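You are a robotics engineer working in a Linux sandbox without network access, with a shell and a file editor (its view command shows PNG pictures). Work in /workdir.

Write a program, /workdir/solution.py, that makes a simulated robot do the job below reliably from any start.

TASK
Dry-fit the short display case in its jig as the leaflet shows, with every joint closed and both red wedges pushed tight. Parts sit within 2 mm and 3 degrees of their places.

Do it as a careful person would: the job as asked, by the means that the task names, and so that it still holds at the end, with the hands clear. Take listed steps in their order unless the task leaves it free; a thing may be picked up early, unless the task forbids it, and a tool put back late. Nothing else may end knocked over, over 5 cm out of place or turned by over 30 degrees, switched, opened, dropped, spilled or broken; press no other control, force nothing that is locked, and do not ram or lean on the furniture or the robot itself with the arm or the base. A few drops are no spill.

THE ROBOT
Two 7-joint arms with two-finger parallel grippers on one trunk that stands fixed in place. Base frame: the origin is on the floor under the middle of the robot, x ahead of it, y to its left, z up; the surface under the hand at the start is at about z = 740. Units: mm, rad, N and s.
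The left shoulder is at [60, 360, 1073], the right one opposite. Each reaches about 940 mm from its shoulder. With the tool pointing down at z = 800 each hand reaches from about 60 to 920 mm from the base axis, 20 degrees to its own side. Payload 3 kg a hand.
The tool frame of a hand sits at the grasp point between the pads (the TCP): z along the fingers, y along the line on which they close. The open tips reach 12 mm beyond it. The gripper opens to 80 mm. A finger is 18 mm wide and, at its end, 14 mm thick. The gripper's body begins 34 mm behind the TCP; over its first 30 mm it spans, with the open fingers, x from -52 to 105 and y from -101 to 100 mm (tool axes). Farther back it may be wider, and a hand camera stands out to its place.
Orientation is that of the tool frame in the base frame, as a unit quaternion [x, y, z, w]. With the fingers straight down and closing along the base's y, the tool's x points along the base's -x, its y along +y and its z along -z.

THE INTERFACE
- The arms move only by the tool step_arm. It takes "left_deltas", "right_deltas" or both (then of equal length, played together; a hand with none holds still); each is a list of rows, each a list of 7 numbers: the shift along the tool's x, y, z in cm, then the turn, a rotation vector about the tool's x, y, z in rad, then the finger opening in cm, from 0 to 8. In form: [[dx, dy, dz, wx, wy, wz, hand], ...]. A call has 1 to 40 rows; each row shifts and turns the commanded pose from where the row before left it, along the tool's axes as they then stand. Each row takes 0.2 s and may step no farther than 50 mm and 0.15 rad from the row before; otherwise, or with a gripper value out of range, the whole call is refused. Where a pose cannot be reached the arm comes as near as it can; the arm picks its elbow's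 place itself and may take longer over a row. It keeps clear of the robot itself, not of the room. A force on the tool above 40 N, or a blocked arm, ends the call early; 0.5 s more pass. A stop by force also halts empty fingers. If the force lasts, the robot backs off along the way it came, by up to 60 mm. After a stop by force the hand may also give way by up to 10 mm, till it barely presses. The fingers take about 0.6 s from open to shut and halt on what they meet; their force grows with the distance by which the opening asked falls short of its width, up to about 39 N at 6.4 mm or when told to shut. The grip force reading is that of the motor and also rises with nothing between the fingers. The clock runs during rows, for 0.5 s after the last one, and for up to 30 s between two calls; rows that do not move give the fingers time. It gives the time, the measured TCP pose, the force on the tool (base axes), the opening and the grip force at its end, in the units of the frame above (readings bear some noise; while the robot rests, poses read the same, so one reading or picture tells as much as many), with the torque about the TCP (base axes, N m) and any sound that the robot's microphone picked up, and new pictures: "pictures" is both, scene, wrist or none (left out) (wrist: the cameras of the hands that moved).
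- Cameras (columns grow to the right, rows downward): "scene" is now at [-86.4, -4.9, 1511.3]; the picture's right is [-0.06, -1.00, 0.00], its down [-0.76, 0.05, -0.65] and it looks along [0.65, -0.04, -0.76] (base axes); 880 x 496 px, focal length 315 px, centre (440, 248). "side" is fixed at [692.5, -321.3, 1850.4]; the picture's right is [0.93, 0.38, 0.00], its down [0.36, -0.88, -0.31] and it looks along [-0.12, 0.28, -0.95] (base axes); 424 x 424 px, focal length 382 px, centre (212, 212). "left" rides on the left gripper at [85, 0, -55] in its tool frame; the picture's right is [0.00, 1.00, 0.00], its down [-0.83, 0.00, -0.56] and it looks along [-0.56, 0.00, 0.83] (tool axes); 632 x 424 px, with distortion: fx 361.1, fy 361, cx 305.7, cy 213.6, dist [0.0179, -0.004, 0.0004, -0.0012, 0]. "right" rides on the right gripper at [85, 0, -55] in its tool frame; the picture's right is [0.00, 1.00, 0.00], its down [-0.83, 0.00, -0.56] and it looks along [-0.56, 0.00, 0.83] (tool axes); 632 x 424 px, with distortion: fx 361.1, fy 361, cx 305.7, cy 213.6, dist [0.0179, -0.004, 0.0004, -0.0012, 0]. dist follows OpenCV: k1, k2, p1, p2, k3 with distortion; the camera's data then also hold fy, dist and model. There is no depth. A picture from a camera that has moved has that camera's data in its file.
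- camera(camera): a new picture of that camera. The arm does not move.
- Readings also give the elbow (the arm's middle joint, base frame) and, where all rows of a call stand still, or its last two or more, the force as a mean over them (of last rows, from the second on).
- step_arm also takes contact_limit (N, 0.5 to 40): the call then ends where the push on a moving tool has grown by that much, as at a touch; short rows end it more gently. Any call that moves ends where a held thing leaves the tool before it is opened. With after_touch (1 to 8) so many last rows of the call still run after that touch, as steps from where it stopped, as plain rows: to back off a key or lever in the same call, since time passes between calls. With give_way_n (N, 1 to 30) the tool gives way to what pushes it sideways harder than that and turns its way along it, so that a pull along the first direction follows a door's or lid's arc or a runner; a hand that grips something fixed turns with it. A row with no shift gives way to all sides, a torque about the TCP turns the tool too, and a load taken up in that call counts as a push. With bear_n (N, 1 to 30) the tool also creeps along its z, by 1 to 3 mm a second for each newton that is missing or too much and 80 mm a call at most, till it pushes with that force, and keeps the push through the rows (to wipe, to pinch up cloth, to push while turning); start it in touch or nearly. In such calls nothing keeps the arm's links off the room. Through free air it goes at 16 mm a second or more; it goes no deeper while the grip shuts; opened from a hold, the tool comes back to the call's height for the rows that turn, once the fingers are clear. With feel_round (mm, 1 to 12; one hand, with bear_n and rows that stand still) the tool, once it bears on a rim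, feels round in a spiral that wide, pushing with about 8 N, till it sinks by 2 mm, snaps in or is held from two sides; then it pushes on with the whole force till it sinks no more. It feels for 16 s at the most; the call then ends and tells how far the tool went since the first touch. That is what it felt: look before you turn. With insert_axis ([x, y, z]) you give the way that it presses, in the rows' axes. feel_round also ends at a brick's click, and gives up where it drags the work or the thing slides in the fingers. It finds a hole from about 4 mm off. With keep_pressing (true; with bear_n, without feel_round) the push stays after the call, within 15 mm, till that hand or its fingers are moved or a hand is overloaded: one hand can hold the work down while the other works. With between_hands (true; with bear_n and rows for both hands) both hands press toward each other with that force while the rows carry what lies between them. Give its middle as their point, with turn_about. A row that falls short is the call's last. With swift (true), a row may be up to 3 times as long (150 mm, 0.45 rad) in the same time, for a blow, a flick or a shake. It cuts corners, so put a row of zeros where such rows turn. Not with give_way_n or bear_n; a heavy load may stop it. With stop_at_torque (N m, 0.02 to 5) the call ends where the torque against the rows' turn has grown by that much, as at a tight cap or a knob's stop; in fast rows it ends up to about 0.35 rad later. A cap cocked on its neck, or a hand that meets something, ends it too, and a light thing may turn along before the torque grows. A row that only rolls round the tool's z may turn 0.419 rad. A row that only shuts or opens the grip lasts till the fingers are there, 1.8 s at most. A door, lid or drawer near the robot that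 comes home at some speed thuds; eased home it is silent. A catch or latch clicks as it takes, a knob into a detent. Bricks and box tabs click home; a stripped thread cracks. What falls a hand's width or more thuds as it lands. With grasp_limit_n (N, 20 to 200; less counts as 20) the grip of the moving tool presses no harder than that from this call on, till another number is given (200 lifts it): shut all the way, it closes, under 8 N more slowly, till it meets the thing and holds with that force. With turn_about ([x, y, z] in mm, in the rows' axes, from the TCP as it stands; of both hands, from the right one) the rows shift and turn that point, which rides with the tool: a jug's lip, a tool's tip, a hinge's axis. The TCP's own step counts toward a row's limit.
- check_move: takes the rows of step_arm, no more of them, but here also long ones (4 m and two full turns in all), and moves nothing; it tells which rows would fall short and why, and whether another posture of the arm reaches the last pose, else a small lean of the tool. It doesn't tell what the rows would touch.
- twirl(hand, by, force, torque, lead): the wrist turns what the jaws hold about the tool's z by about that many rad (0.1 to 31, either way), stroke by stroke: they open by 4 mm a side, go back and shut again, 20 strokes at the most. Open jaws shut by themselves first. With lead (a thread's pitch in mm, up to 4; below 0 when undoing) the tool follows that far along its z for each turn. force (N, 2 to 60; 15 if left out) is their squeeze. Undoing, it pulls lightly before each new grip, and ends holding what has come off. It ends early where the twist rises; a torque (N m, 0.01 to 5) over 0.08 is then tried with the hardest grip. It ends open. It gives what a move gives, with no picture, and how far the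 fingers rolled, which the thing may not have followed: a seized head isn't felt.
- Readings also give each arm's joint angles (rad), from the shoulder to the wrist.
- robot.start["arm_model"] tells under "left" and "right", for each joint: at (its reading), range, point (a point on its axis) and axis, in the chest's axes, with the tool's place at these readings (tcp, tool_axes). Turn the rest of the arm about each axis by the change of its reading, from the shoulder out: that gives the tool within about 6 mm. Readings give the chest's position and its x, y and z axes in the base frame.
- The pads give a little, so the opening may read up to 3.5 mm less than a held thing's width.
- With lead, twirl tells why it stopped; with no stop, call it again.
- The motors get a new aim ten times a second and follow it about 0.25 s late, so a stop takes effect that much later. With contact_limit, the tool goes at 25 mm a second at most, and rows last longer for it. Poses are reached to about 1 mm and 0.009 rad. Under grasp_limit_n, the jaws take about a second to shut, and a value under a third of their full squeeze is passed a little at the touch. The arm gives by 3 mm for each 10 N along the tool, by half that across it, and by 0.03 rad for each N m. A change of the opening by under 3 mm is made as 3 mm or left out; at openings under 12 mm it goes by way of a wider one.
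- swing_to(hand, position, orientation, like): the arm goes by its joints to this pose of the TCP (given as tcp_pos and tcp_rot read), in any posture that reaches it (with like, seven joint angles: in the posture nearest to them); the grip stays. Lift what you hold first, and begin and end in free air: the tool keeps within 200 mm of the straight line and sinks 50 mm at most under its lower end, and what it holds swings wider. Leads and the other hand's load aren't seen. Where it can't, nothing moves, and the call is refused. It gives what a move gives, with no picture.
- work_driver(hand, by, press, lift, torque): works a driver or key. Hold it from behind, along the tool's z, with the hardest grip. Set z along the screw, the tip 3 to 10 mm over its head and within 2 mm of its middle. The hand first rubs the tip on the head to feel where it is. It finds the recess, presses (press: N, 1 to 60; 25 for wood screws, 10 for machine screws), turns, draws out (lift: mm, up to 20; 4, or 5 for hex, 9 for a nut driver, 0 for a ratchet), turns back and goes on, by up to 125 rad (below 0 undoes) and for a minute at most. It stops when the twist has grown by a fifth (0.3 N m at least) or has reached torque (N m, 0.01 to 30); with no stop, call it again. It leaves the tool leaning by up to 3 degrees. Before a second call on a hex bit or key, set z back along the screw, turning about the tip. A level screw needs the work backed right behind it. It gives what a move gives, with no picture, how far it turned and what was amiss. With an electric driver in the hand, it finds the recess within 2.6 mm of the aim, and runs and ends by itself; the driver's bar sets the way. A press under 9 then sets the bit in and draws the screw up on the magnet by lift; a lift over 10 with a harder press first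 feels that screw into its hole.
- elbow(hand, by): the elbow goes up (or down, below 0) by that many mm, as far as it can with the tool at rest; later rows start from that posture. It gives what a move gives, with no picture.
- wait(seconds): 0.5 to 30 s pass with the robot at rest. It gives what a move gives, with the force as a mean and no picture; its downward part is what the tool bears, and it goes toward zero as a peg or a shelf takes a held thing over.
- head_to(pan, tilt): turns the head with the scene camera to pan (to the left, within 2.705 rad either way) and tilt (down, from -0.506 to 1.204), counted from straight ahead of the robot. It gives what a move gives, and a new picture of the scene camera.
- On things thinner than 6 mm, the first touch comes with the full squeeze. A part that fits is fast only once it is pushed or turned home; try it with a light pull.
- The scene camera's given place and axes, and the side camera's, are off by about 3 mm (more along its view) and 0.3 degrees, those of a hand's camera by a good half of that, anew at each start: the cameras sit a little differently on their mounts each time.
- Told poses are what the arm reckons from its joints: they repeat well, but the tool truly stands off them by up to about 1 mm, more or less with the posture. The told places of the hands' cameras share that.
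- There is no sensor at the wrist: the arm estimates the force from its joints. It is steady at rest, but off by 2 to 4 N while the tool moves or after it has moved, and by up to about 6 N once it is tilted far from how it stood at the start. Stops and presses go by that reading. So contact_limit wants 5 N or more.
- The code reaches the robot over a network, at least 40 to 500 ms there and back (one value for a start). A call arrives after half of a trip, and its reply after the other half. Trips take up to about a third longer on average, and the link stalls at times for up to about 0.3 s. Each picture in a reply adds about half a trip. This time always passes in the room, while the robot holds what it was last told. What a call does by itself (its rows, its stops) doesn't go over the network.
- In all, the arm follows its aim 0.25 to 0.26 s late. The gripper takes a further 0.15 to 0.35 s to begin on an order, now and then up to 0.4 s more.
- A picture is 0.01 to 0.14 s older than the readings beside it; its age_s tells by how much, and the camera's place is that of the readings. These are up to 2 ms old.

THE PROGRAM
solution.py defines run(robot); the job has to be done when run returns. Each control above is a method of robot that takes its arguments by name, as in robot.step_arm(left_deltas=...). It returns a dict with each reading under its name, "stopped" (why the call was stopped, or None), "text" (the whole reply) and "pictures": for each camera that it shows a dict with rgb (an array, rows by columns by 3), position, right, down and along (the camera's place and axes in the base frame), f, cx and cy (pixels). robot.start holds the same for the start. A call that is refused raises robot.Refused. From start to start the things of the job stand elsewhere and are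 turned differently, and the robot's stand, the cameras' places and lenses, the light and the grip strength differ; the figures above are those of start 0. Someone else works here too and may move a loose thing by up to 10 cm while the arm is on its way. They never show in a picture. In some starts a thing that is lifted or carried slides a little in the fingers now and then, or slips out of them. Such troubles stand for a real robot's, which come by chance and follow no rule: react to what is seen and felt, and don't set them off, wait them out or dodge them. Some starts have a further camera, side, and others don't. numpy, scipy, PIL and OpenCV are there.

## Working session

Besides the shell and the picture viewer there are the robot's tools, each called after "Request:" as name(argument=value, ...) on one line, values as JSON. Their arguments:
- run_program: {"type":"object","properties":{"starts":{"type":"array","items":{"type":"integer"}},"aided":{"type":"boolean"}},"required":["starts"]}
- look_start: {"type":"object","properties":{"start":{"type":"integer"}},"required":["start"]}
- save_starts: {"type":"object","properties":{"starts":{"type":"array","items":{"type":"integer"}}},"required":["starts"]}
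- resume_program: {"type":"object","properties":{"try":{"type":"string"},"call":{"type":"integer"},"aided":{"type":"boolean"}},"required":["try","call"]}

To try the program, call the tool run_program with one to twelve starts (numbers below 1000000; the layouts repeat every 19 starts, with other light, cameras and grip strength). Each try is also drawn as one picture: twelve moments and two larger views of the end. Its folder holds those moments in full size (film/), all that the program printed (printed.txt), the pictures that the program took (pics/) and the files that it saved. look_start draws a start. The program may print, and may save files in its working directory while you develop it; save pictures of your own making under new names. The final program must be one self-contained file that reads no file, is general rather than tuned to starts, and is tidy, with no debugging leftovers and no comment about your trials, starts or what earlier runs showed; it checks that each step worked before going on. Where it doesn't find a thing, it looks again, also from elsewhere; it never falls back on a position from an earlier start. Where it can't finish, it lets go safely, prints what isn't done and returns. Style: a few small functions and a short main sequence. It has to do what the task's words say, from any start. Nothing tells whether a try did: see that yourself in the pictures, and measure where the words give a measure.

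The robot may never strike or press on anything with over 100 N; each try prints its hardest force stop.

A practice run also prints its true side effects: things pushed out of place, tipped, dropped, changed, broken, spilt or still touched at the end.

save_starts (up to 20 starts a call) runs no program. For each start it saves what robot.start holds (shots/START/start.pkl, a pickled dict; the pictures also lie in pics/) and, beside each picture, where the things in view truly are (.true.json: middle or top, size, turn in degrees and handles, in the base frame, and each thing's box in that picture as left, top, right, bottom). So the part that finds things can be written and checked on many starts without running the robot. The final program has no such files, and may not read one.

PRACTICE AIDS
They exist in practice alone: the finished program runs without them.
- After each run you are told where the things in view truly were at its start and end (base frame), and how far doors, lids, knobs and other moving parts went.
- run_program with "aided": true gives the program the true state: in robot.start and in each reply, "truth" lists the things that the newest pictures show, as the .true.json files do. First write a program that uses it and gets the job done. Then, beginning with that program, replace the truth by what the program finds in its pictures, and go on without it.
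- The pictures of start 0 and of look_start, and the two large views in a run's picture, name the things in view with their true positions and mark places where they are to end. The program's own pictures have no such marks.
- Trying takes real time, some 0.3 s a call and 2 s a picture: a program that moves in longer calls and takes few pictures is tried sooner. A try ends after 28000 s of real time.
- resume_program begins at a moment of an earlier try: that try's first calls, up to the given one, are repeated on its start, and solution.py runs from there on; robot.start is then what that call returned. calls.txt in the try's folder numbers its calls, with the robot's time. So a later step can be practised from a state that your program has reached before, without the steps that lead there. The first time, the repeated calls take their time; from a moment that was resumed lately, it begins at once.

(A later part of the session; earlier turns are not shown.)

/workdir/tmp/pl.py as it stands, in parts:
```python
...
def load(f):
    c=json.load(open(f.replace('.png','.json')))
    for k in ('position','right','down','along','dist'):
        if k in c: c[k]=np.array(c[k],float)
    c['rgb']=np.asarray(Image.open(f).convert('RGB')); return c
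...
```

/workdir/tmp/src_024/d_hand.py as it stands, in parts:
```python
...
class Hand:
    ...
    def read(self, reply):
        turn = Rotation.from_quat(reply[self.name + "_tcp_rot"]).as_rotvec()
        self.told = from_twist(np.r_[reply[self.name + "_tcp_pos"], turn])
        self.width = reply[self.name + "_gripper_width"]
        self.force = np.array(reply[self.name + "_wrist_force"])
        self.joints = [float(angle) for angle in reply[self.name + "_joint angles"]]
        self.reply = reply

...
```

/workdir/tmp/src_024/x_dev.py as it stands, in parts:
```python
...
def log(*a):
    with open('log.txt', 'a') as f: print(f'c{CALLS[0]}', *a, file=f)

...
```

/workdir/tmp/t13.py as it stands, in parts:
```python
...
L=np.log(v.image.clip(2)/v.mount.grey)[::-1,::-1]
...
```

```bash
cd /workdir; grep -n "tilted" -B8 -A8 tmp/src_020/g_steps.py | sed -n 1,60p; for s in 32 33 36 37 39 41 42; do echo "== $s"; awk '/sight divider/{f=1} f' runs/024_start$s/log.txt | grep -E "lead|gauge" | awk '{printf "%s ", ($2=="gauge")? "\n" : $0 ~ /lead/ ? gensub(/.*lead (True|False) \[([^]]*)\].*/,"\\2|","g") : ""}' | tr -s ' ' | head -14 | cut -c1-260; done
```

```text
114-
115-
116-def divider(bench):
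117-    slot = HOUSINGS[len(bench.fitted("divider"))]
118-    far, near = [apply(side.pose, np.array([side.pose[1, 0] * -slot, -4.8, 52])) for side in bench.fitted("side")]
119-    rim = pose(*(far + near)[:2] / 2, bench.jig.pose[2, 3] + 52, np.arctan2(*(far - near)[1::-1]))
120-    home = raised(rim, -40)
121-
122:    def tilted(angle, y, z):
123-        return rim @ pose(0, y, z, roll=-angle) @ pose(0, -2.87)
124-
125-    part = fetch(bench, "divider", home)
126:    part.hand.go(raised(tilted(0.2, 0, 0), 10) @ inv(part.pose), step=10)
127:    lead(part, tilted(0.2, 0, -3), step=2, contact_limit=15)
128:    lead(part, tilted(0.2, 3.6, -4.5), step=1.5, contact_limit=20)
129:    lead(part, tilted(0.1, 3.4, -6), tilted(0, 3, -8), step=1.5, contact_limit=20)
130-    lead(part, raised(home, 4), step=4, contact_limit=15)
131-    lead(part, raised(home, -3), step=1.5, contact_limit=15)
132-    let_go(bench, part)
133-
134-
135-def check(bench):
136-    bench.inspect(bench.busy[0], bench.fitted("side", "end", "wedge"))
137-
== 32

 -0.81 0.68 2.51| -0.47 0.3 0.88| -0.65 0.25 2.29| -0.19 0.63 0.97| 0.15 0.18 2.5 | -0.1 0.3 0.57| 
 0.13 -0.4 -0.4 | 0.26 0.57 2.5 | 
 0.56 0.29 1.89| -0.35 -1.11 -0.01| 0.14 0.15 0.17| 0.64 0.07 0.37| 0.81 -0.23 2.57| 
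 0.14 0.72 2.21| -0.47 0.34 0.4 | 0.13 0.72 2.01| -0.26 0.44 0.3 | 0.74 0.52 2.41| -0.17 0.44 0.3 | 
 0.19 -0.21 0.98| 0.64 -0.07 2.38| 
 1.02 0.11 1.95| 0.56 -0.93 -0.03| 0.49 0.28 0.69| 0.3 0.3 0.09| 0.63 0.3 2.39| 
 0.09 1.03 2.33| -0.3 -0.2 -0. | 0.09 0.43 2.13| 0.1 0. -0.2| 0.09 0.13 2.63| -0.6 -0.1 -0.2| 
 0.15 0.09 0.13| 0.25 0.19 2.63| 
 0.25 0.56 1.87| -0.13 -0.98 0.3 | 0.63 0.47 0.55| 0.23 0.4 0.35| 0.56 0.1 2.25| 
 0.68 0.27 2.28| 0.69 -0.01 0.85| 0.22 0.2 2.19| 0.03 -0.24 0.85| 0.62 0.77 1.98| 0.26 -0.79 0.39| 0.36 -0.13 0.32| -0.12 0.72 0.72| 0.05 0.82 2.72| 
 0.03 0.62 2.02| -1.17 0.3 0.09| -0.41 0.71 1.62| -0.21 -0.55 -0.27| -0.22 0.64 0.25| -0.81 0.48 -0.75| -0.25 0.68 2.36| 
 0.91 0.44 2.19| 0.9 0.14 0.87| 0.51 0.27 2. | -0.1 0.6 0.07| 0.61 0.27 2.2 | 0.2 -0.2 0.77| 
 0.09 0.03 0.23| 0.49 0.33 2.33| 
== 33

 0.93 0.65 4.69| 0.81 0.1 0.36| 0.03 0.08 4.9 | 1.01 -0.13 0.16| 0.84 0.65 4.79| 1. -0.6 0.36| 
 0.62 -0.41 0.25| 0.72 -0.01 4.75| 
 0.19 0.24 2.52| -0.47 -0.13 -0.73| 0.06 0.14 2.22| -0.2 -0.13 -0.43| 0.25 -0.46 2.92| -0.3 0.67 -0.33| 
 -0.14 0.24 -0.14| 0.53 -0.13 2.47| 
 0.15 0.39 2.37| -0.36 0.07 -0.37| 0.26 -0.37 2.33| -0.26 0.1 -0.4 | 0.45 -0.37 2.53| -0.16 -0.2 -0. | 
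 0.02 0.11 -0.45| 0.98 0.18 2.65| 
 0.81 0.28 2.47| -0.5 -0.03 0.03| 0.2 -0.12 2.37| 0.01 0.27 0.03| 0.64 -0.19 2.68| -0.06 0.47 0.44| 
 0.01 -0.06 -0.08| 0.41 -0.16 2.62| 
 0.15 -0.3 2.56| -0.56 0.07 -0.18| 0.15 -0.2 2.46| 0. 0.1 -0.17| 0.44 0.13 2.47| -0.16 0.07 0.03| 
 -0.2 0.2 -0.44| 0.17 0.1 2.66| 
 0.27 0.19 2.21| -0.3 -0.5 -0.12| 0.08 0.03 2.02| -0.2 -0.04 -0.32| 0.28 0.13 2.42| -0.5 0.6 -0.11| 
 -0.78 0.28 -0.24| 0.12 -0.22 2.56| 
 1.1 0.34 2.35| -0.17 -0.2 -0.08| 0.2 0.24 2.25| -0.17 0.1 0.02| 0.9 -0.06 2.45| 0.33 0.1 0.32| 
== 36

 0.68 0.91 2.48| 0.5 0.3 -0.65| 0.15 0.41 2.68| 0.04 0.3 -0.05| 0.02 0.51 2.68| 0.37 -0.2 -0.05| 
 -0.08 -0.07 -0.13| 0.12 0.73 3.17| 
 0.57 0.2 2.79| -0.27 0.07 -0.65| 0.17 -0.2 2.99| -0.17 0.27 -0.75| 0.4 -0.3 2.99| 0.1 0.37 -0.05| 
 0.17 -0.4 -0.48| 0.07 -0.4 2.82| 
 0.66 -0.28 2.61| -0.4 0.37 -0.03| 0.03 -0.08 2.51| -0.07 -0.03 0.37| 0.9 0.52 2.66| -0.07 -0.03 0.11| 
 0.01 -0.21 -0.11| -0.09 0.09 2.89| 
 0.53 0.3 2.78| -0.43 0.17 0.03| 0.04 -0.2 2.88| 0.06 0.17 0.23| 0.84 -0.1 2.88| -0.5 0.3 0.45| 
 -0.27 0.56 0.07| 0.13 0.35 3.27| 
 0.59 -0.2 2.76| -0.47 0.2 -0.27| 0.08 -0. 2.66| -0.56 0.2 -0.07| 0.32 -0.1 2.56| -0.2 0.2 0.03| 
 -0.37 0.2 -0.28| 0.43 0.1 2.92| 
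 0.39 -0.21 2.62| -0.37 -0.13 -0.33| -0.18 -0.11 2.71| 0. 0.47 -0.43| 0.42 0.18 2.71| 0.1 -0.03 -0.03| 
 -0.35 -0.08 0.14| 0.25 -0.08 2.94| 
 0.16 -0.18 2.23| 0.04 -0.1 -0.7 | -0.14 -0.08 2.43| -0.26 -0.1 -0.5 | 0.29 -0.48 2.53| -0.3 0.1 -0.9| 
== 37

 -0.63 0.63 1.76| 0.29 -1.34 0.13| -0.35 -0.07 0.61| -0.09 0.13 0.41| 0.28 0.03 2.21| 
 -0.27 0.04 2.37| 0. -0.4 0.64| -0.12 0.64 1.47| -0.28 -1.26 0.11| -0.59 0.3 0.46| -0.59 -0.28 0.16| -0.13 0.12 2.46| 
 -0.28 0.2 2.26| -0.2 -0.4 0.43| -0.68 0.4 2.26| -0. 0.1 0.63| -0.49 0.57 2.05| 0.1 -0.17 -0.47| 
 -0.27 -0.23 0.2 | -0.08 -0.02 2.4 | 
 0.4 0.78 2. | 0.34 -1.26 -0.17| -0.03 -0.39 0.89| -0.32 0.07 0.49| -0.39 -0.06 2.59| 
 0.56 -0. 2.29| -0.27 -0.27 -0.03| -0.04 0.13 2.2 | 0.14 -0.1 0.27| 0.26 0.23 2.5 | -0.27 -0.1 0.27| 
 0.41 0.32 -0.62| 1.21 0.42 2.48| 
 1.04 -0.34 3.16| 0.6 0.37 0.22| 1.07 -0.15 3.17| 0.66 0.36 0.42| 1.13 -0.14 3.26| 0.4 0.37 0.02| 
 0.23 -0.16 -0.48| 0.4 -0.46 3.31| 
 0.69 0.17 2.91| 0.2 0.36 -0.73| 0.09 0.27 2.91| 0.1 0.26 -0.33| 0.53 0.1 3.32| -0.11 0.36 0.08| 
 0.21 0.18 0.21| 0.71 -0.38 3.01| 
 0.03 0.24 2.71| 0.1 -0.11 0.08| 0.03 -0.33 2.62| 0.2 0.06 -0.12| 0.43 -0.29 2.75| 0.14 0.19 -0.28| 
 -0.27 0.09 -0.48| -0.07 -0.01 2.92| 
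== 39

 -0.13 -0.5 3.05| -0.77 -0.1 0.12| -0.43 -0.46 2.86| -0.4 -0.6 -0.03| -0.03 0.27 2.68| -0.07 -0.13 -0.17| 
 -0.57 -0.08 -0.18| -0.07 -0.08 2.82| 
 0.63 0.27 2.46| 0.77 -0.03 -0.09| -0. 0.47 2.06| 0. -0.13 -0.09| 0.83 0.17 2.26| -0.07 0.1 0.03| 
 -0.05 0.14 0.06| 0.35 0.01 2.46| 
 0.36 0.29 2.52| 0. -0.1 -0.01| -0.04 0.59 2.72| -0.2 -0.1 -0.11| 0.26 0.39 2.72| -0.19 0.3 0.59| 
 0.17 -0.34 -0.27| 0.47 -0.34 2.93| 
 0.45 0.4 2.46| -0.05 0.07 0.12| -0.25 0.3 2.46| -0.23 0.77 0.12| 0.25 0. 2.76| -0.09 -0.13 -0.28| 
 -0.12 0.22 -0.11| 0.38 -0.48 2.69| 
 0.36 0.4 1.87| 0.21 -1.63 -0.7 | 0.31 -0.02 0.08| -0.1 -0.04 -0.32| 0.5 -0.04 2.48| 
 0.71 -0.4 11.26| 0.2 0.2 -0.17| -0.01 0.23 11.22| -0.16 -0.2 -0.31| -0.18 0.06 11.55| 0.1 -0.1 0.02| 
 0.38 -0.54 -0.9 | 0.5 -0.04 3. | 
 0.48 0.61 2.45| -0.16 -0. 0.62| 0.08 0.41 2.35| -0.46 -0.2 0.32| 0.18 0.21 2.65| 0.2 -0. 0.32| 
 0.08 0.1 0.19| 0.81 0. 2.79| 
== 41

 0.78 0.14 2.64| 0.61 -0. -0.49| 0.21 -0.38 2.61| 0.3 0.56 -0.44| 0.72 0.36 2.62| -0.31 0.13 -0.14| 
 -0.13 -0.24 -0.01| 0.33 -0.54 2.99| 
 0.55 0.01 2.6 | 0.16 -0. -0.23| 0.02 -0.19 2.34| -0.07 0.1 -0.39| -0.05 -0.09 2.34| 0. 0.36 -0.6 | 
 -0.19 -0.18 -0.22| 0.01 -0.48 2.78| 
 0.88 -0.22 0.3 | 1.31 0.02 2.05| 
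 -0.41 0.67 2.37| -1. 0.5 0.14| -0.22 0.47 2.07| 0. 0.1 0.44| -0.52 0.57 2.07| -0.2 0.6 0.24| 
 0.23 0.6 0.69| 0.58 1.08 2.79| 
 0.16 -0.22 2.48| 0. 0.36 -0.06| -0.13 -0.42 2.68| 0.12 0.2 -0.25| 0.58 -0.02 2.58| -0.19 0.1 0.05| 
 0.21 -0.12 -0.32| 0.88 0.08 2.98| 
 0.3 0.35 5.76| -0.01 -0.12 -0.49| 1.1 1.09 5.69| -0.08 -0.4 -0.53| 0.88 -0.15 5.87| -0.3 -0.1 -0.06| 
 0.16 -0.2 -0.15| 0.46 -0.4 6.15| 
 0.58 -0.06 2.27| 0.1 -0.03 -0.88| -0.03 -0.06 1.87| 0.12 -1.06 -0.03| 0.21 0.18 -0.26| 0.31 -0.49 -0.66| 0.31 -0.56 2.34| 
 0.72 -0.3 2.16| -0.37 0.06 -0.58| 0.32 0.07 2.15| -0.21 -0.2 -0.58| 0.32 0.1 2.46| -0.41 -0.04 -0.38| 
== 42

 0.5 1.07 2.37| 0.37 0.67 -0.07| 0.17 1.13 2.16| 0.33 0.6 -0.37| 0.81 1. 2.45| 0.96 -0.27 0.03| 
 0.31 0.36 0.3 | 0.72 0.76 2.9 | 
 0.44 0.84 2.07| -0.37 0. -0.16| -0.06 0.54 2.27| 0.13 -0.2 0.04| 0.41 1.04 2.47| -0.17 0.2 -0.16| 
 0.43 0.11 -0.3 | 0.53 0.2 2.6 | 
 0.65 0.46 2.4 | -0. 0. -0.73| -0.05 0.56 2.5 | -0.1 -0.4 -0.43| 0.27 1. 2.12| 0.1 -0.56 -0.2 | 
 -0.32 0.04 -0.78| -0.08 0.37 2.73| 
 0.69 0.55 2.41| -0.1 -0.4 0.18| 1.17 1.18 2.38| 0.7 -0.1 0.25| 0.94 0.55 2.47| 0.63 -0.36 -0.25| 
 0.11 0.22 -0.08| 0.58 0.82 2.42| 
 -0.01 0.6 2.19| -0.2 0.11 0.36| 0.49 0.49 2.19| -0.2 -0.4 -0.44| 0.19 0.3 2.39| 0.2 -0.4 0.16| 
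 -0.12 -0.11 -0.22| 0.18 0.48 2.38| 
 0.61 0.06 2.23| -0.27 0.24 0.08| 0.08 0.32 2.02| -0.28 0.57 -0.12| 0.07 0.12 2.32| -0.07 -0.33 0.28| 
 -0.16 -0.16 -0.08| 0.37 0.24 2.22| 
 0.47 -0.19 2.48| -0.41 0.07 0.23| 0.16 0.01 2.18| 0.1 0.27 0.23| 0.16 -0.22 2.46| -0.1 -0.1 0.23| 
```

```bash
cd /workdir; for s in 35 43; do echo "=== $s"; awk '/== 8 /{f=1} f' runs/024_start$s/log.txt | head -52 | cut -c1-190; done
```

```text
=== 35
c229 == 8 the right end t = 492.4
c231 sight end left 1 (f0 x0 z43 p0 t0 o26 yaw 1) (491.81,-59.60,740.26 yaw -179.02 tilt 0.04,0.17) 0.9 moved [-0.37 -0.27 0.23 -0.01 -0.03 -0.01]
c235   gripped 15.7 [-0.2 -0.6  0.5] [0.23 0.17 0.46 -0.05 -0.16 0.41]
c238 anchor [0.11 -0.33 0.43 0.01 -0.00 -0.04]
c238   gauge 0.98 [-0.19 -0.22 0.36 -0.01 -0.03 -0.15] (-0.33,-0.21,42.90 yaw 179.85 tilt -0.13,0.01)
c239   lead True [ 0.06  0.37 -0.87] 0.00 0.10 0.19] [-0.1 -0.2 -1.2]
c240   lead True [0.48 0.07 1.63] 0.00 -0.02 0.19] [-1.  -0.2  4.2]
c241     steer [-0.11 -0.23  1.2 ] [-0.4 -1.5  1.3]
c242     steer [-0.11  0.37  1.  ] [-2.7 -1.1  3.1]
c243     steer [0.09 0.18 0.9 ] [-2.8 -0.9  2.8]
c244   lead True [-1.86 -0.12  1.  ] -0.11 0.21 0.30] [-11.4   1.4   5.6]
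c250   measured side (72.71,0.67,-0.59 yaw -89.97 tilt 0.03,0.26) 0.87
c250   measured end (0.81,152.34,-0.33 yaw -0.10 tilt 0.18,-0.16) 0.86
c250   measured end (0.76,-152.40,0.02 yaw -179.69 tilt -0.19,0.05) 0.88
c250 == 9 the near side t = 532.0
c252 sight side left 40 (f0 x0 z50 p0 t-12 o29 yaw -91) (758.87,150.96,739.91 yaw 88.94 tilt -0.08,-0.63) 0.91 moved [0.31 -0.26 -0.05 -0.29 -0.04 -0.01]
c256   gripped 15.9 [-0.7 -2.4  5. ] [-0.16 0.52 -1.93 0.05 0.12 -0.06]
c259 anchor [-0.20 0.67 -0.30 -0.00 0.01 0.01]
c259   gauge 0.88 [-0.40 -0.05 0.36 0.08 -0.00 0.01] (-0.35,-0.12,52.29 yaw -179.99 tilt 0.12,-0.08)
c259   slid? 0.88 [-0.40 -0.05 0.36 0.08 -0.00 0.01]
c260   lead True [0.24 0.19 0.39] -0.16 0.03 0.14] [ 0.7 -0.7  0.5]
c261   lead True [0.16 0.01 2.59] -0.08 0.11 0.14] [-0.8  0.9  6.9]
c262     steer [0.59 0.01 0.8 ] [ 0.1 -0.2  4.7]
c263     steer [-0.31  0.51  0.9 ] [-1.9 -1.   3.9]
c264     steer [-0.01  0.01  0.9 ] [-2.4  0.5  3.2]
c265   lead True [-4.2   0.08  1.1 ] 0.65 0.03 0.47] [-11.6   0.2   6.9]
c266     steer [0.19 0.01 1.  ] [2.6 0.5 3.8]
c267     steer [-0.61 -0.09  0.9 ] [-1.1 -0.8  4.5]
c268     steer [0.39 0.41 0.9 ] [-1.8 -0.9  2.4]
c269   STOP stopped in row 17 (left hand): the force on the tool changed by as much as was asked; the commanded pose now l [-2.8 -0.1  2.4] [458.8 160.9 804.5]
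c269   lead False [-11.45   0.58   1.1 ] 0.17 0.03 1.44] [-2.8 -0.1  2.4]
c270     steer [ 2.89 -0.99  1.  ] [ 4.8 -0.3  5.1]
c271     steer [ 0.89 -0.79  0.9 ] [-1.5 -0.9  6.3]
c272     steer [ 1.49 -0.29  0.9 ] [-2.5 -1.1  5.5]
c273   STOP stopped in row 14 (left hand): the force on the tool changed by as much as was asked; the commanded pose now l [-2.8 -0.7  4.4] [457.8 158.8 804.2]
c273   lead False [-12.61   0.19   0.8 ] 0.33 -0.30 -1.96] [-2.8 -0.7  4.4]
c274   lead True [2.96 0.41 0.1 ] -0.40 0.11 0.31] [ 3.8 -0.9  6.7]
c274 TROUBLE the side does not go into its joint [('side', '(445.20,159.57,752.22 yaw 90.30 tilt -0.12,-0.41)', 15.7)]
c274 put aside side (670.20,159.57,740.00 yaw 90.30 tilt 0.00,0.00)
c276   gauge 1.0 [0.13 -0.07 0.04 0.04 -0.00 0.12] (-0.22,-0.23,52.43 yaw -179.87 tilt 0.12,-0.12)
c277   lead True [ 0.82  1.97 -0.32] -0.28 0.03 0.37] [-0.5  0.5 -0.3]
c278   lead True [0.99 1.9  2.68] -0.04 0.11 0.20] [-1.9  0.9  7. ]
c305   seek side [673.66 174.22]
c318   fallen side (670.83,162.18,740.12 yaw 90.58 tilt -0.03,-0.23) 0.95
c319   unwind left [ 2.02  0.73 -2.55  2.61  0.41  1.2  -0.82]
c320   unwound [-0.17 -0.63 -0.27  2.62 -0.17  1.13 -0.31] [ 379.3  520.6 1078.7] None
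c324 == 9 the near side t = 733.1
c326 sight side left 7 (f0 x0 z43 p0 t0 o26 yaw -89) (670.78,162.51,740.61 yaw 90.55 tilt -0.02,-0.23) 0.97 moved [0.33 0.05 0.49 0.01 -0.01 -0.03]
c330   gripped 15.9 [ 0.1 -0.7  1. ] [-0.12 -0.11 0.21 -0.10 0.02 0.23]
c333 anchor [-0.25 0.18 -0.37 0.01 0.01 0.00]
c333   gauge 1.0 [-0.53 -0.11 0.69 0.11 -0.02 -0.08] (-0.44,-0.20,43.48 yaw 179.92 tilt 0.04,-0.11)
c334   lead True [-0.02 -0.56 -0.13] 0.21 -0.06 0.08] [-0.6 -0.7  0.9]
=== 43
c229 == 8 the right end t = 496.0
c232 sight end right 3 (f0 x0 z43 p0 t0 o26 yaw 4) (798.62,-352.17,740.13 yaw -176.08 tilt 0.04,0.19) 0.93 moved [-0.47 -0.09 0.12 0.03 -0.04 -0.04]
c236   gripped 15.6 [ 1.5  0.  -1. ] [0.16 -0.26 0.14 0.15 0.09 -0.10]
c239 anchor [0.68 -0.36 -0.03 0.01 0.01 -0.02]
c239   gauge 0.95 [-0.22 0.45 0.11 -0.01 0.01 0.06] (-0.44,0.45,42.98 yaw -179.94 tilt 0.08,0.01)
c240   lead True [1.12 0.62 0.22] -0.11 0.17 -0.28] [ 1.5  1.7 -1.2]
c241   lead True [0.95 0.63 2.72] 0.00 -0.06 -0.28] [-0.8  0.4  4. ]
c242     steer [0.48 0.43 0.8 ] [-0.8  0.5  2.8]
c243     steer [1.08 0.23 0.6 ] [0.5 0.2 0.9]
c244     steer [ 0.29 -0.47  0.6 ] [0.6 1.7 1.7]
c245   lead True [-2.47  0.14  0.59] 0.12 0.06 -0.28] [-8.4 -0.9  3.2]
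c251   measured side (72.63,0.62,-0.24 yaw -89.97 tilt -0.04,0.25) 0.91
c251   measured end (0.58,152.45,-0.16 yaw -0.14 tilt 0.18,-0.17) 0.89
c251   measured end (0.64,-152.59,-0.30 yaw 179.91 tilt -0.04,0.13) 0.85
c251 == 9 the near side t = 545.8
c254 sight side left 15 (f0 x0 z50 p0 t0 o26 yaw -77) (791.71,166.57,740.09 yaw 102.67 tilt 0.05,-0.34) 1.0 moved [0.46 -0.38 0.27 0.01 -0.04 0.00]
c258   gripped 15.8 [ 0.1 -0.1  1.3] [-0.16 -0.48 -0.01 0.02 -0.09 0.01]
c261 anchor [-0.28 0.24 -0.07 0.02 0.01 -0.03]
c261   gauge 1.0 [-0.29 -0.09 0.27 0.08 -0.01 0.05] (-0.06,-0.15,50.28 yaw -179.95 tilt -0.08,-0.08)
c262   lead True [ 0.15 -0.12  0.05] 0.03 0.00 -0.04] [0.2 0.2 0.2]
c263   lead True [ 0.85 -0.52  2.55] 0.03 0.00 -0.04] [-1.2  0.6  5.6]
c264     steer [ 0.27 -0.62  0.9 ] [-0.1 -0.5  1.2]
c265     steer [-0.23 -0.02  0.8 ] [-0.9 -0.1  0.7]
c266     steer [-0.43  0.58  1.  ] [-0.6 -0.3  0.8]
c267   STOP stopped in row 17 (left hand): the force on the tool changed by as much as was asked; the commanded pose now l [-3.4 -0.5  0.7] [509.   60.  802.2]
c267   lead False [-11.59  -0.42   0.79] 0.19 0.00 1.74] [-3.4 -0.5  0.7]
c268     steer [1.87 0.28 0.6 ] [ 1.5 -0.4  3.3]
c269     steer [ 1.07 -0.02  0.6 ] [-2.6 -1.1  4.9]
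c270     steer [-0.13  0.28  0.8 ] [-4.9 -1.2  5.4]
c271   STOP stopped in row 17 (left hand): the force on the tool changed by as much as was asked; the commanded pose now l [-5.4 -0.7  2. ] [509.5  60.9 802.1]
c271   lead False [-11.16  -0.15   0.69] 0.27 -0.08 0.61] [-5.4 -0.7  2. ]
c272     steer [2.17 0.48 0.7 ] [ 1.1 -1.3  6. ]
c273     steer [ 0.47 -0.62  0.7 ] [-1.8  0.1  5.5]
c274   STOP stopped in row 4 (left hand): the force on the tool changed by as much as was asked; the commanded pose now li [ 0.8 -0.4  0.2] [499.2  59.7 802. ]
c275   STOP stopped in row 16 (left hand): the force on the tool changed by as much as was asked; the commanded pose now l [-2.9 -0.9  0.3] [507.8  58.3 802. ]
c275   lead False [-12.86  -1.34   0.59] 0.27 -0.08 -1.66] [-2.9 -0.9  0.3]
c276   lead True [ 0.67  0.05 -0.2 ] -0.22 -0.08 1.42] [-0.8 -0.1  0.5]
c276 TROUBLE the side does not go into its joint [('side', '(492.74,60.07,751.74 yaw 91.43 tilt 0.08,-0.23)', 15.8)]
c276 put aside side (717.74,60.07,740.00 yaw 91.43 tilt 0.00,0.00)
c278   gauge 1.0 [0.03 0.02 -0.17 0.05 0.02 0.12] (-0.02,-0.17,50.17 yaw -179.83 tilt -0.10,-0.13)
c279   lead True [0.64 4.01 0.64] -0.01 0.06 1.02] [ 0.1 -1.1 -0.7]
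c280   lead True [0.7  3.99 2.34] -0.10 -0.02 1.02] [-0.7 -1.3  2.9]
c308   seek side [719.87  58.48]
c321   fallen side (718.43,64.30,739.83 yaw 92.50 tilt -0.01,-0.18) 0.97
c325 == 9 the near side t = 745.0
c327 sight side left 7 (f0 x0 z43 p0 t0 o26 yaw -88) (718.30,64.53,740.10 yaw 92.47 tilt 0.06,-0.15) 0.99 moved [0.23 0.12 0.27 0.02 -0.07 -0.03]
c331   gripped 15.9 [0.3 0.5 1.1] [0.42 -0.07 0.10 0.15 0.27 -0.04]
c334 anchor [-0.09 0.22 0.18 0.02 0.01 -0.02]
c334   gauge 1.0 [-0.06 -0.04 0.27 0.05 -0.02 -0.00] (-0.70,-0.09,43.17 yaw 180.00 tilt 0.29,-0.05)
c335   lead True [-0.28  0.07 -0.09] 0.09 -0.04 0.00] [-0.3 -0.4 -1.2]
c336   lead True [ 0.12 -0.03  2.21] 0.09 -0.04 0.00] [-0.8  0.8  4.4]
c337     steer [-0.22 -0.16  0.9 ] [ 0.6 -0.2  3.8]
```

```bash
cd /workdir; cat > tmp/t23.py <<'E'
import re,glob,sys,numpy as np
for d in sorted(glob.glob('runs/02[0-9]_start*')):
    try: L=open(d+'/log.txt').read().split('\n')
    except: continue
    ends={}
    for i,l in enumerate(L):
        m=re.search(r'measured end \((\S+),(\S+),(\S+) yaw (\S+)',l)
        if m:
            x,y,z,yaw=map(float,m.groups()); yaw=(yaw+90)%180-90
            ends[y>0]=y-72*np.radians(yaw)
        if re.search(r'== (9 the near|\d+ near_side)',l) and len(ends)==2:
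            out=[]
            for k in L[i+1:i+40]:
                if '== ' in k or 'TROUBLE' in k: break
                m=re.search(r'lead (\w+) \[([^]]*)\] (\S+) (\S+) (\S+)\] \[([^]]*)\]',k)
                if m and float(m[2].split()[0])<-1.0:
                    v=[float(a) for a in m[2].split()]; f=[float(a) for a in m[6].split()]
                    out.append(f'{v[0]:.1f},{v[1]:.1f} r{m[3]} y{m[5]} F{f[0]:.0f},{f[2]:.0f}')
                m=re.search(r'sight side (\w+) \d+ \((.*?) t',k)
                if m: out.append(m[1][0]+' '+m[2])
            print(d[5:],f'span {ends[True]-ends[False]:.2f} L {ends[True]:.2f}',' | '.join(out))
E
python tmp/t23.py
```

```text
020_start0 span 305.07 L 152.50 l x0 z50 p0 | -1.9,-0.6 r-0.01 y-0.17 F-7,2
020_start2 span 305.73 L 152.71 l x0 z43 p0 | -4.3,-0.5 r0.55 y0.51 F-13,2 | -1.6,-0.3 r0.14 y-0.14 F-4,0
020_start7 span 304.85 L 152.62 l x0 z50 p0 | -1.9,0.1 r0.14 y-0.03 F-6,2
020_start9 span 305.22 L 152.56 r x0 z43 p0 | -2.0,-0.0 r0.02 y-0.02 F-8,1
023_start22 span 305.78 L 152.41 l f0 x0 z43 p0 | -2.4,0.1 r0.07 y-0.01 F-8,2
024_start32 span 306.07 L 152.51 l f0 x72 z50 p10 | l f0 x0 z43 p0 | -2.3,-0.5 r0.09 y-0.06 F-7,4
024_start33 span 305.09 L 152.61 l f0 x-36 z43 p0 | -2.6,-0.6 r0.19 y0.10 F-9,2
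024_start35 span 305.26 L 152.47 l f0 x0 z50 p0 | -4.2,0.1 r0.65 y0.47 F-12,7 | -11.4,0.6 r0.17 y1.44 F-3,2 | -12.6,0.2 r0.33 y-1.96 F-3,4
024_start35 span 305.26 L 152.47 l f0 x0 z43 p0 | -13.3,-0.2 r0.37 y-1.62 F-4,-0 | -10.9,0.6 r0.13 y2.68 F-5,3 | -13.0,-0.0 r0.05 y-1.70 F-3,4
024_start35 span 305.26 L 152.47 l f0 x0 z43 p0 | -13.3,-0.8 r0.72 y-1.60 F-3,2 | -18.1,0.0 r0.07 y0.42 F-3,2 | -13.1,0.0 r-0.18 y-0.47 F-5,5
024_start35 span 305.26 L 152.47 l f0 x0 z43 p0 | -13.0,-0.3 r0.16 y-1.49 F-2,1 | -18.3,0.5 r0.16 y0.53 F-2,0 | -13.1,0.0 r0.16 y-0.68 F-5,5
024_start35 span 305.26 L 152.47 l f0 x0 z43 p0 | -18.2,-0.1 r0.11 y0.03 F-2,0 | -18.1,-0.5 r0.11 y0.03 F-4,8 | -10.5,-0.2 r0.03 y-1.92 F-4,7
024_start35 span 305.26 L 152.47 l f0 x0 z43 p0 | -18.1,0.0 r0.14 y0.04 F-3,0 | -11.9,0.1 r0.54 y1.50 F-4,1 | -18.0,0.0 r-0.19 y-0.61 F-4,6
024_start35 span 305.26 L 152.47 l f0 x0 z43 p0 | -18.3,-0.1 r0.33 y0.04 F-5,1 | -18.1,0.1 r0.09 y0.04 F-4,0 | -11.4,-0.2 r0.01 y-1.74 F-4,2
024_start35 span 305.26 L 152.47 l f0 x0 z43 p0 | -18.0,0.1 r0.12 y0.06 F-3,2 | -11.4,0.2 r0.21 y1.52 F-3,2 | -18.3,-0.1 r-0.04 y-0.59 F-5,7
024_start36 span 304.98 L 152.48 l f0 x72 z50 p10 | -14.4,-0.2 r0.15 y0.99 F-5,2 | -15.3,-0.7 r0.16 y0.17 F-4,2 | -3.1,-0.7 r0.11 y-0.39 F-10,4
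024_start37 span 306.53 L 153.06 l f0 x0 z43 p0 | -2.4,-0.1 r0.10 y0.04 F-9,3
024_start39 span 305.53 L 152.68 r f0 x0 z43 p0 | -2.7,0.6 r0.14 y-0.10 F-5,-0
024_start40 span 305.49 L 152.86 l f0 x0 z43 p0 | -11.3,0.0 r0.15 y1.06 F-4,4 | -11.0,-0.5 r0.07 y0.01 F-3,6 | -13.0,0.2 r-0.09 y-1.85 F-3,5
024_start40 span 305.49 L 152.86 l f0 x0 z43 p0 | -12.7,-0.3 r0.22 y-1.35 F-4,1 | -10.6,0.0 r-0.02 y2.38 F-4,0 | -12.8,0.2 r0.06 y-1.83 F-2,4
024_start40 span 305.49 L 152.86 l f0 x0 z43 p0 | -2.6,-0.2 r0.16 y0.14 F-7,8
024_start41 span 305.08 L 152.34 l f0 x0 z43 p0 | -2.1,0.5 r0.36 y-0.09 F-9,0
024_start42 span 306.47 L 152.63 l f0 x0 z50 p0 | -5.1,-0.2 r0.61 y0.53 F-13,3 | -5.2,-0.4 r0.61 y0.53 F-13,5 | -5.2,-0.2 r0.61 y0.53 F-13,3
024_start42 span 306.47 L 152.63 l f0 x0 z43 p0 | -5.1,0.1 r0.65 y0.59 F-15,6 | -17.5,-0.8 r0.25 y0.27 F-4,0 | -5.0,-1.2 r0.25 y0.35 F-14,6
024_start42 span 306.47 L 152.63 l f0 x0 z43 p0 | -2.7,0.4 r0.42 y0.06 F-7,6
024_start43 span 305.10 L 152.63 l f0 x0 z50 p0 | -11.6,-0.4 r0.19 y1.74 F-3,1 | -11.2,-0.1 r0.27 y0.61 F-5,2 | -12.9,-1.3 r0.27 y-1.66 F-3,0
024_start43 span 305.10 L 152.63 l f0 x0 z43 p0 | -18.5,0.5 r0.41 y-0.16 F-1,0 | -11.1,0.6 r-0.16 y1.94 F-5,2 | -13.1,0.1 r0.33 y-2.19 F-2,1
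024_start43 span 305.10 L 152.63 l f0 x0 z43 p0 | -18.6,-0.9 r0.35 y-0.08 F-4,1 | -11.4,0.8 r0.03 y1.62 F-3,2 | -18.3,0.0 r0.11 y-0.40 F-2,3
024_start43 span 305.10 L 152.63 l f0 x0 z43 p0 | -11.5,-0.4 r0.40 y1.89 F-4,2 | -10.8,-0.9 r-0.17 y-0.13 F-4,4 | -13.1,-0.6 r0.16 y-2.32 F-3,5
024_start43 span 305.10 L 152.63 l f0 x0 z43 p0 | -18.3,-0.6 r0.17 y-0.05 F-3,1 | -10.7,-0.1 r0.08 y1.41 F-4,4 | -18.4,-0.1 r0.01 y-0.46 F-3,6
024_start43 span 305.10 L 152.63 l f0 x0 z43 p0 | -11.7,0.1 r0.42 y1.75 F-6,2 | -11.6,-0.6 r0.02 y0.37 F-8,6 | -10.7,-0.7 r-0.22 y-2.79 F-4,4
024_start43 span 305.10 L 152.63 l f0 x0 z43 p0 | -11.6,-1.0 r0.43 y-2.19 F-4,4 | -12.9,-0.2 r0.19 y1.62 F-4,2 | -11.3,0.2 r0.26 y-2.52 F-5,5
024_start43 span 305.10 L 152.63 l f0 x0 z43 p0 | -18.4,-0.4 r0.09 y-0.01 F-1,2 | -13.0,0.6 r0.09 y1.62 F-6,7 | -11.0,-1.1 r0.09 y-2.76 F-5,6
```

```bash
cd /workdir; ls shots | head -3; ls shots/0 shots/0/pics; python - <<'E'
import json,glob
f=sorted(glob.glob('/workdir/shots/0/pics/*scene*.true.json'))[0]
d=json.load(open(f)); print(json.dumps(d)[:900])
E
ls runs/024_start43 runs/024_start43/film; ls runs/024_start43/pics | head -80 | tr '\n' ' '
```

```text
0
1
10
shots/0:
pics
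start.pkl

shots/0/pics:
000_left.json
000_left.png
000_left.true.json
000_right.json
000_right.png
000_right.true.json
000_scene.json
000_scene.png
000_scene.true.json
000_side.json
000_side.png
000_side.true.json
{"time_s": 0.0, "things": [{"name": "grooved cherry side", "centre": [683.0, 10.0, 766.0], "size": [320.0, 16.0, 52.0], "yaw": -90.0, "tilt": 0, "foot_top_z": [740.0, 792.0], "box": [374, 213, 470, 231]}, {"name": "grooved cherry side", "centre": [730.0, 99.0, 766.0], "size": [320.0, 16.0, 52.0], "yaw": 91.0, "tilt": 0, "foot_top_z": [740.0, 792.0], "box": [348, 205, 443, 223]}, {"name": "cherry end piece", "centre": [494.0, 235.0, 766.0], "size": [16.0, 160.0, 52.0], "yaw": 88.0, "tilt": 0, "foot_top_z": [740.0, 792.0], "box": [338, 245, 356, 299]}, {"name": "red wedge", "centre": [684.0, -254.0, 752.0], "size": [80.0, 42.0, 24.0], "yaw": 79.0, "tilt": 0, "foot_top_z": [740.0, 764.0], "box": [487, 214, 512, 229]}, {"name": "cherry end piece", "centre": [521.0, -242.0, 766.0], "size": [16.0, 160.0, 52.0], "yaw": -95.0, "tilt": 0, "foot_top_z": [740.0, 792.0], "box": [500, 231, 514, 282]}
runs/024_start43:
calls.txt
film
film.png
log.txt
looks.pkl
pics
printed.txt
solution.py

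runs/024_start43/film:
00_0s.png
01_60s.png
02_137s.png
03_217s.png
04_335s.png
05_525s.png
06_742s.png
07_1038s.png
08_1301s.png
09_1622s.png
10_1920s.png
11_2253s.png
000_left.json 000_left.png 000_right.json 000_right.png 000_scene.json 000_scene.png 000_side.json 000_side.png 004_left.json 004_left.png 006_left.json 006_left.png 009_left.json 009_left.png 011_left.json 011_left.png 014_left.json 014_left.png 016_left.json 016_left.png 020_right.json 020_right.png 023_right.json 023_right.png 025_right.json 025_right.png 028_right.json 028_right.png 030_right.json 030_right.png 033_right.json 033_right.png 036_right.json 036_right.png 038_right.json 038_right.png 041_right.json 041_right.png 045_left.json 045_left.png 048_left.json 048_left.png 050_left.json 050_left.png 053_left.json 053_left.png 061_left.json 061_left.png 071_left.json 071_left.png 073_left.json 073_left.png 076_left.json 076_left.png 085_left.json 085_left.png 097_left.json 097_left.png 104_left.json 104_left.png 106_left.json 106_left.png 108_left.json 108_left.png 117_left.json 117_left.png 123_left.json 123_left.png 130_left.json 130_left.png 133_left.json 133_left.png 140_left.json 140_left.png 142_left.json 142_left.png 150_left.json 150_left.png 159_left.json 159_left.png 
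```

```bash
cd /workdir; cat > tmp/t24.py <<'E'
import re,glob,sys,numpy as np
for pat in (r'== (1 the left|\d+ left_end)', r'== (8 the right|\d+ right_end)'):
  print(pat)
  for d in sorted(glob.glob('runs/02[34]_start*')):
    try: L=open(d+'/log.txt').read().split('\n')
    except: continue
    side=None
    for i,l in enumerate(L):
        m=re.search(r'measured side \((\S+),(\S+),(\S+) yaw (\S+)',l)
        if m: side=m.groups()
        if re.search(pat,l):
            out=[]
            for k in L[i+1:i+60]:
                if '== ' in k or 'TROUBLE' in k: break
                m=re.search(r'lead (\w+) \[([^]]*)\] (\S+) (\S+) (\S+)\] \[([^]]*)\]',k)
                if m and float(m[2].split()[0])<-1.0:
                    v=[float(a) for a in m[2].split()]; f=[float(a) for a in m[6].split()]
                    out.append(f'{v[0]:.1f},{v[1]:.1f} r{m[3]} p{m[4]} y{m[5]} F{f[0]:.0f},{f[1]:.0f},{f[2]:.0f}')
                m=re.search(r'measured end \((\S+),(\S+),(\S+) yaw (\S+)',k)
                if m and (float(m[2])>0)==('left' in pat): out.append(f'-> {m[1]},{m[2]},{m[4]}')
            if out: print(d[5:],side[1],' | '.join(out)[:230])
E
python tmp/t24.py
```

```text
== (1 the left|\d+ left_end)
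023_start20 -1.41 -4.4,-0.8 r0.04 p-0.05 y-0.06 F-12,-3,5 | -2.3,-0.8 r0.04 p0.06 y-0.06 F-8,-4,3 | -> 0.48,152.44,-0.06
023_start21 -1.57 -5.7,-0.6 r-0.02 p0.19 y0.05 F-2,1,2 | -5.7,-0.1 r-0.02 p0.07 y0.05 F-5,-1,4 | -5.5,-0.9 r-0.02 p-0.04 y-0.06 F-5,-4,4
023_start22 -0.88 -2.1,-0.6 r-0.00 p-0.07 y-0.15 F-11,-2,6 | -> 0.38,152.25,0.02
023_start23 -1.52 -4.7,-0.5 r-0.21 p-0.03 y0.03 F-1,-1,2 | -4.5,-0.2 r-0.09 p0.08 y0.03 F-4,0,4 | -4.7,-0.9 r-0.09 p0.20 y0.03 F-1,-1,-0
023_start23 -1.52 -4.8,-0.6 r-0.10 p-0.04 y-0.17 F-1,-4,-1 | -4.4,0.1 r0.01 p-0.16 y-0.17 F-1,-3,-1 | -2.3,0.0 r-0.10 p-0.16 y-0.17 F-8,-6,4 | -> 0.49,152.35,-0.16
023_start24 -3.55 -5.3,-0.8 r0.08 p-0.07 y0.08 F-2,0,1 | -5.3,-0.1 r0.08 p-0.18 y0.08 F-5,-1,3 | -5.5,-1.2 r-0.27 p0.05 y-0.15 F-1,-4,2
023_start24 -3.55 -5.5,-0.8 r-0.05 p0.06 y-0.01 F-3,-2,2 | -5.7,-0.1 r-0.05 p-0.05 y-0.01 F-1,-0,0 | -5.5,-1.2 r-0.05 p-0.05 y-0.01 F-4,-3,4
023_start25 -1.48 -4.6,-0.8 r-0.13 p-0.01 y0.04 F0,-0,-2 | -2.4,-0.7 r-0.24 p0.11 y0.04 F-13,-1,2 | -> 0.34,152.20,-0.08
023_start26 -0.99 -2.1,-0.4 r0.07 p-0.44 y-0.04 F-7,-0,6 | -> 0.71,151.99,-0.17
023_start28 -1.22 -2.5,-0.5 r-0.01 p0.10 y-0.04 F-9,0,3 | -> -0.01,152.51,-0.07
023_start29 -1.47 -4.2,-0.7 r-0.10 p-0.22 y-0.00 F-4,-2,1 | -2.1,-0.7 r-0.10 p-0.10 y-0.00 F-8,-1,6 | -> 0.50,152.23,-0.19
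023_start31 -0.83 -2.4,-0.8 r-0.21 p-0.07 y0.13 F-4,-1,4 | -> 0.49,152.30,-0.13
024_start32 -0.33 -2.3,-0.7 r-0.08 p-0.08 y-0.02 F-7,1,1 | -> 0.34,152.09,-0.01
024_start33 -0.63 -2.1,-0.7 r0.01 p0.05 y-0.09 F-6,-2,4 | -> 0.55,151.91,-0.12
024_start34 0.84 -2.2,-0.6 r-0.08 p-0.02 y0.02 F-7,-1,4
024_start34 1.18 -> 0.32,152.42,-0.03
024_start35 -0.91 -2.6,-0.7 r-0.10 p-0.32 y-0.01 F-8,-2,5 | -> 0.74,152.15,-0.16
024_start36 -0.57 -2.8,-0.5 r-0.24 p0.01 y0.12 F-9,-7,0 | -> 0.01,152.24,-0.04
024_start37 -0.97 -2.5,-0.5 r0.04 p-0.26 y0.09 F-9,0,8 | -> 0.66,152.25,-0.19
024_start38 -0.76 -2.4,-0.7 r-0.04 p-0.08 y0.04 F-7,3,6 | -> 0.46,152.09,-0.08
024_start39 -0.54 -2.2,-0.5 r0.20 p-0.19 y-0.03 F-11,-3,7 | -> 0.29,151.95,-0.22
024_start40 -0.76 -1.9,-0.7 r-0.03 p-0.11 y-0.01 F-9,1,5 | -> 0.49,152.33,-0.10
024_start41 -0.63 -2.3,-1.1 r-0.28 p-0.08 y-0.06 F-10,-3,3 | -> 0.42,152.17,-0.03
024_start42 -1.31 -2.2,-0.5 r0.11 p-0.18 y-0.11 F-8,2,7 | -> 0.40,152.26,0.10
024_start43 -0.75 -1.9,-0.5 r0.08 p-0.25 y-0.02 F-7,-2,7 | -> 0.62,152.06,-0.16
== (8 the right|\d+ right_end)
023_start22 0.41 -2.2,-0.1 r-0.10 p0.18 y0.01 F-11,1,4 | -> 0.52,-153.19,-179.86
024_start32 0.34 -2.4,-0.0 r0.13 p-0.22 y0.08 F-8,-0,1 | -> 0.46,-153.36,-179.84
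024_start33 0.36 -2.0,0.3 r0.02 p-0.04 y-0.01 F-8,-0,6 | -> 0.59,-152.62,179.89
024_start35 0.55 -1.9,-0.1 r-0.11 p0.21 y0.30 F-11,1,6 | -> 0.76,-152.40,-179.69
024_start36 0.58 -15.4,-0.4 r-0.11 p-0.49 y0.03 F0,-0,2 | -> 0.91,-151.88,-179.51
024_start37 0.61 -1.9,-0.2 r-0.00 p0.32 y0.26 F-3,3,6 | -> 0.78,-152.95,-179.58
024_start39 0.42 -2.2,-0.1 r-0.33 p0.09 y0.06 F-10,2,4 | -> 0.59,-152.66,-179.85
024_start40 0.55 -2.0,0.1 r-0.03 p0.04 y-0.12 F-8,-1,5 | -> 0.86,-152.67,179.97
024_start41 0.51 -2.3,0.4 r-0.04 p-0.23 y0.04 F-7,0,2 | -> 0.60,-152.68,-179.95
024_start42 0.50 -2.3,-0.6 r-0.22 p0.37 y0.36 F-7,4,5 | -> 0.60,-153.22,-179.51
024_start43 0.49 -2.5,0.1 r0.12 p0.06 y-0.28 F-8,-1,3 | -> 0.64,-152.59,179.91
```

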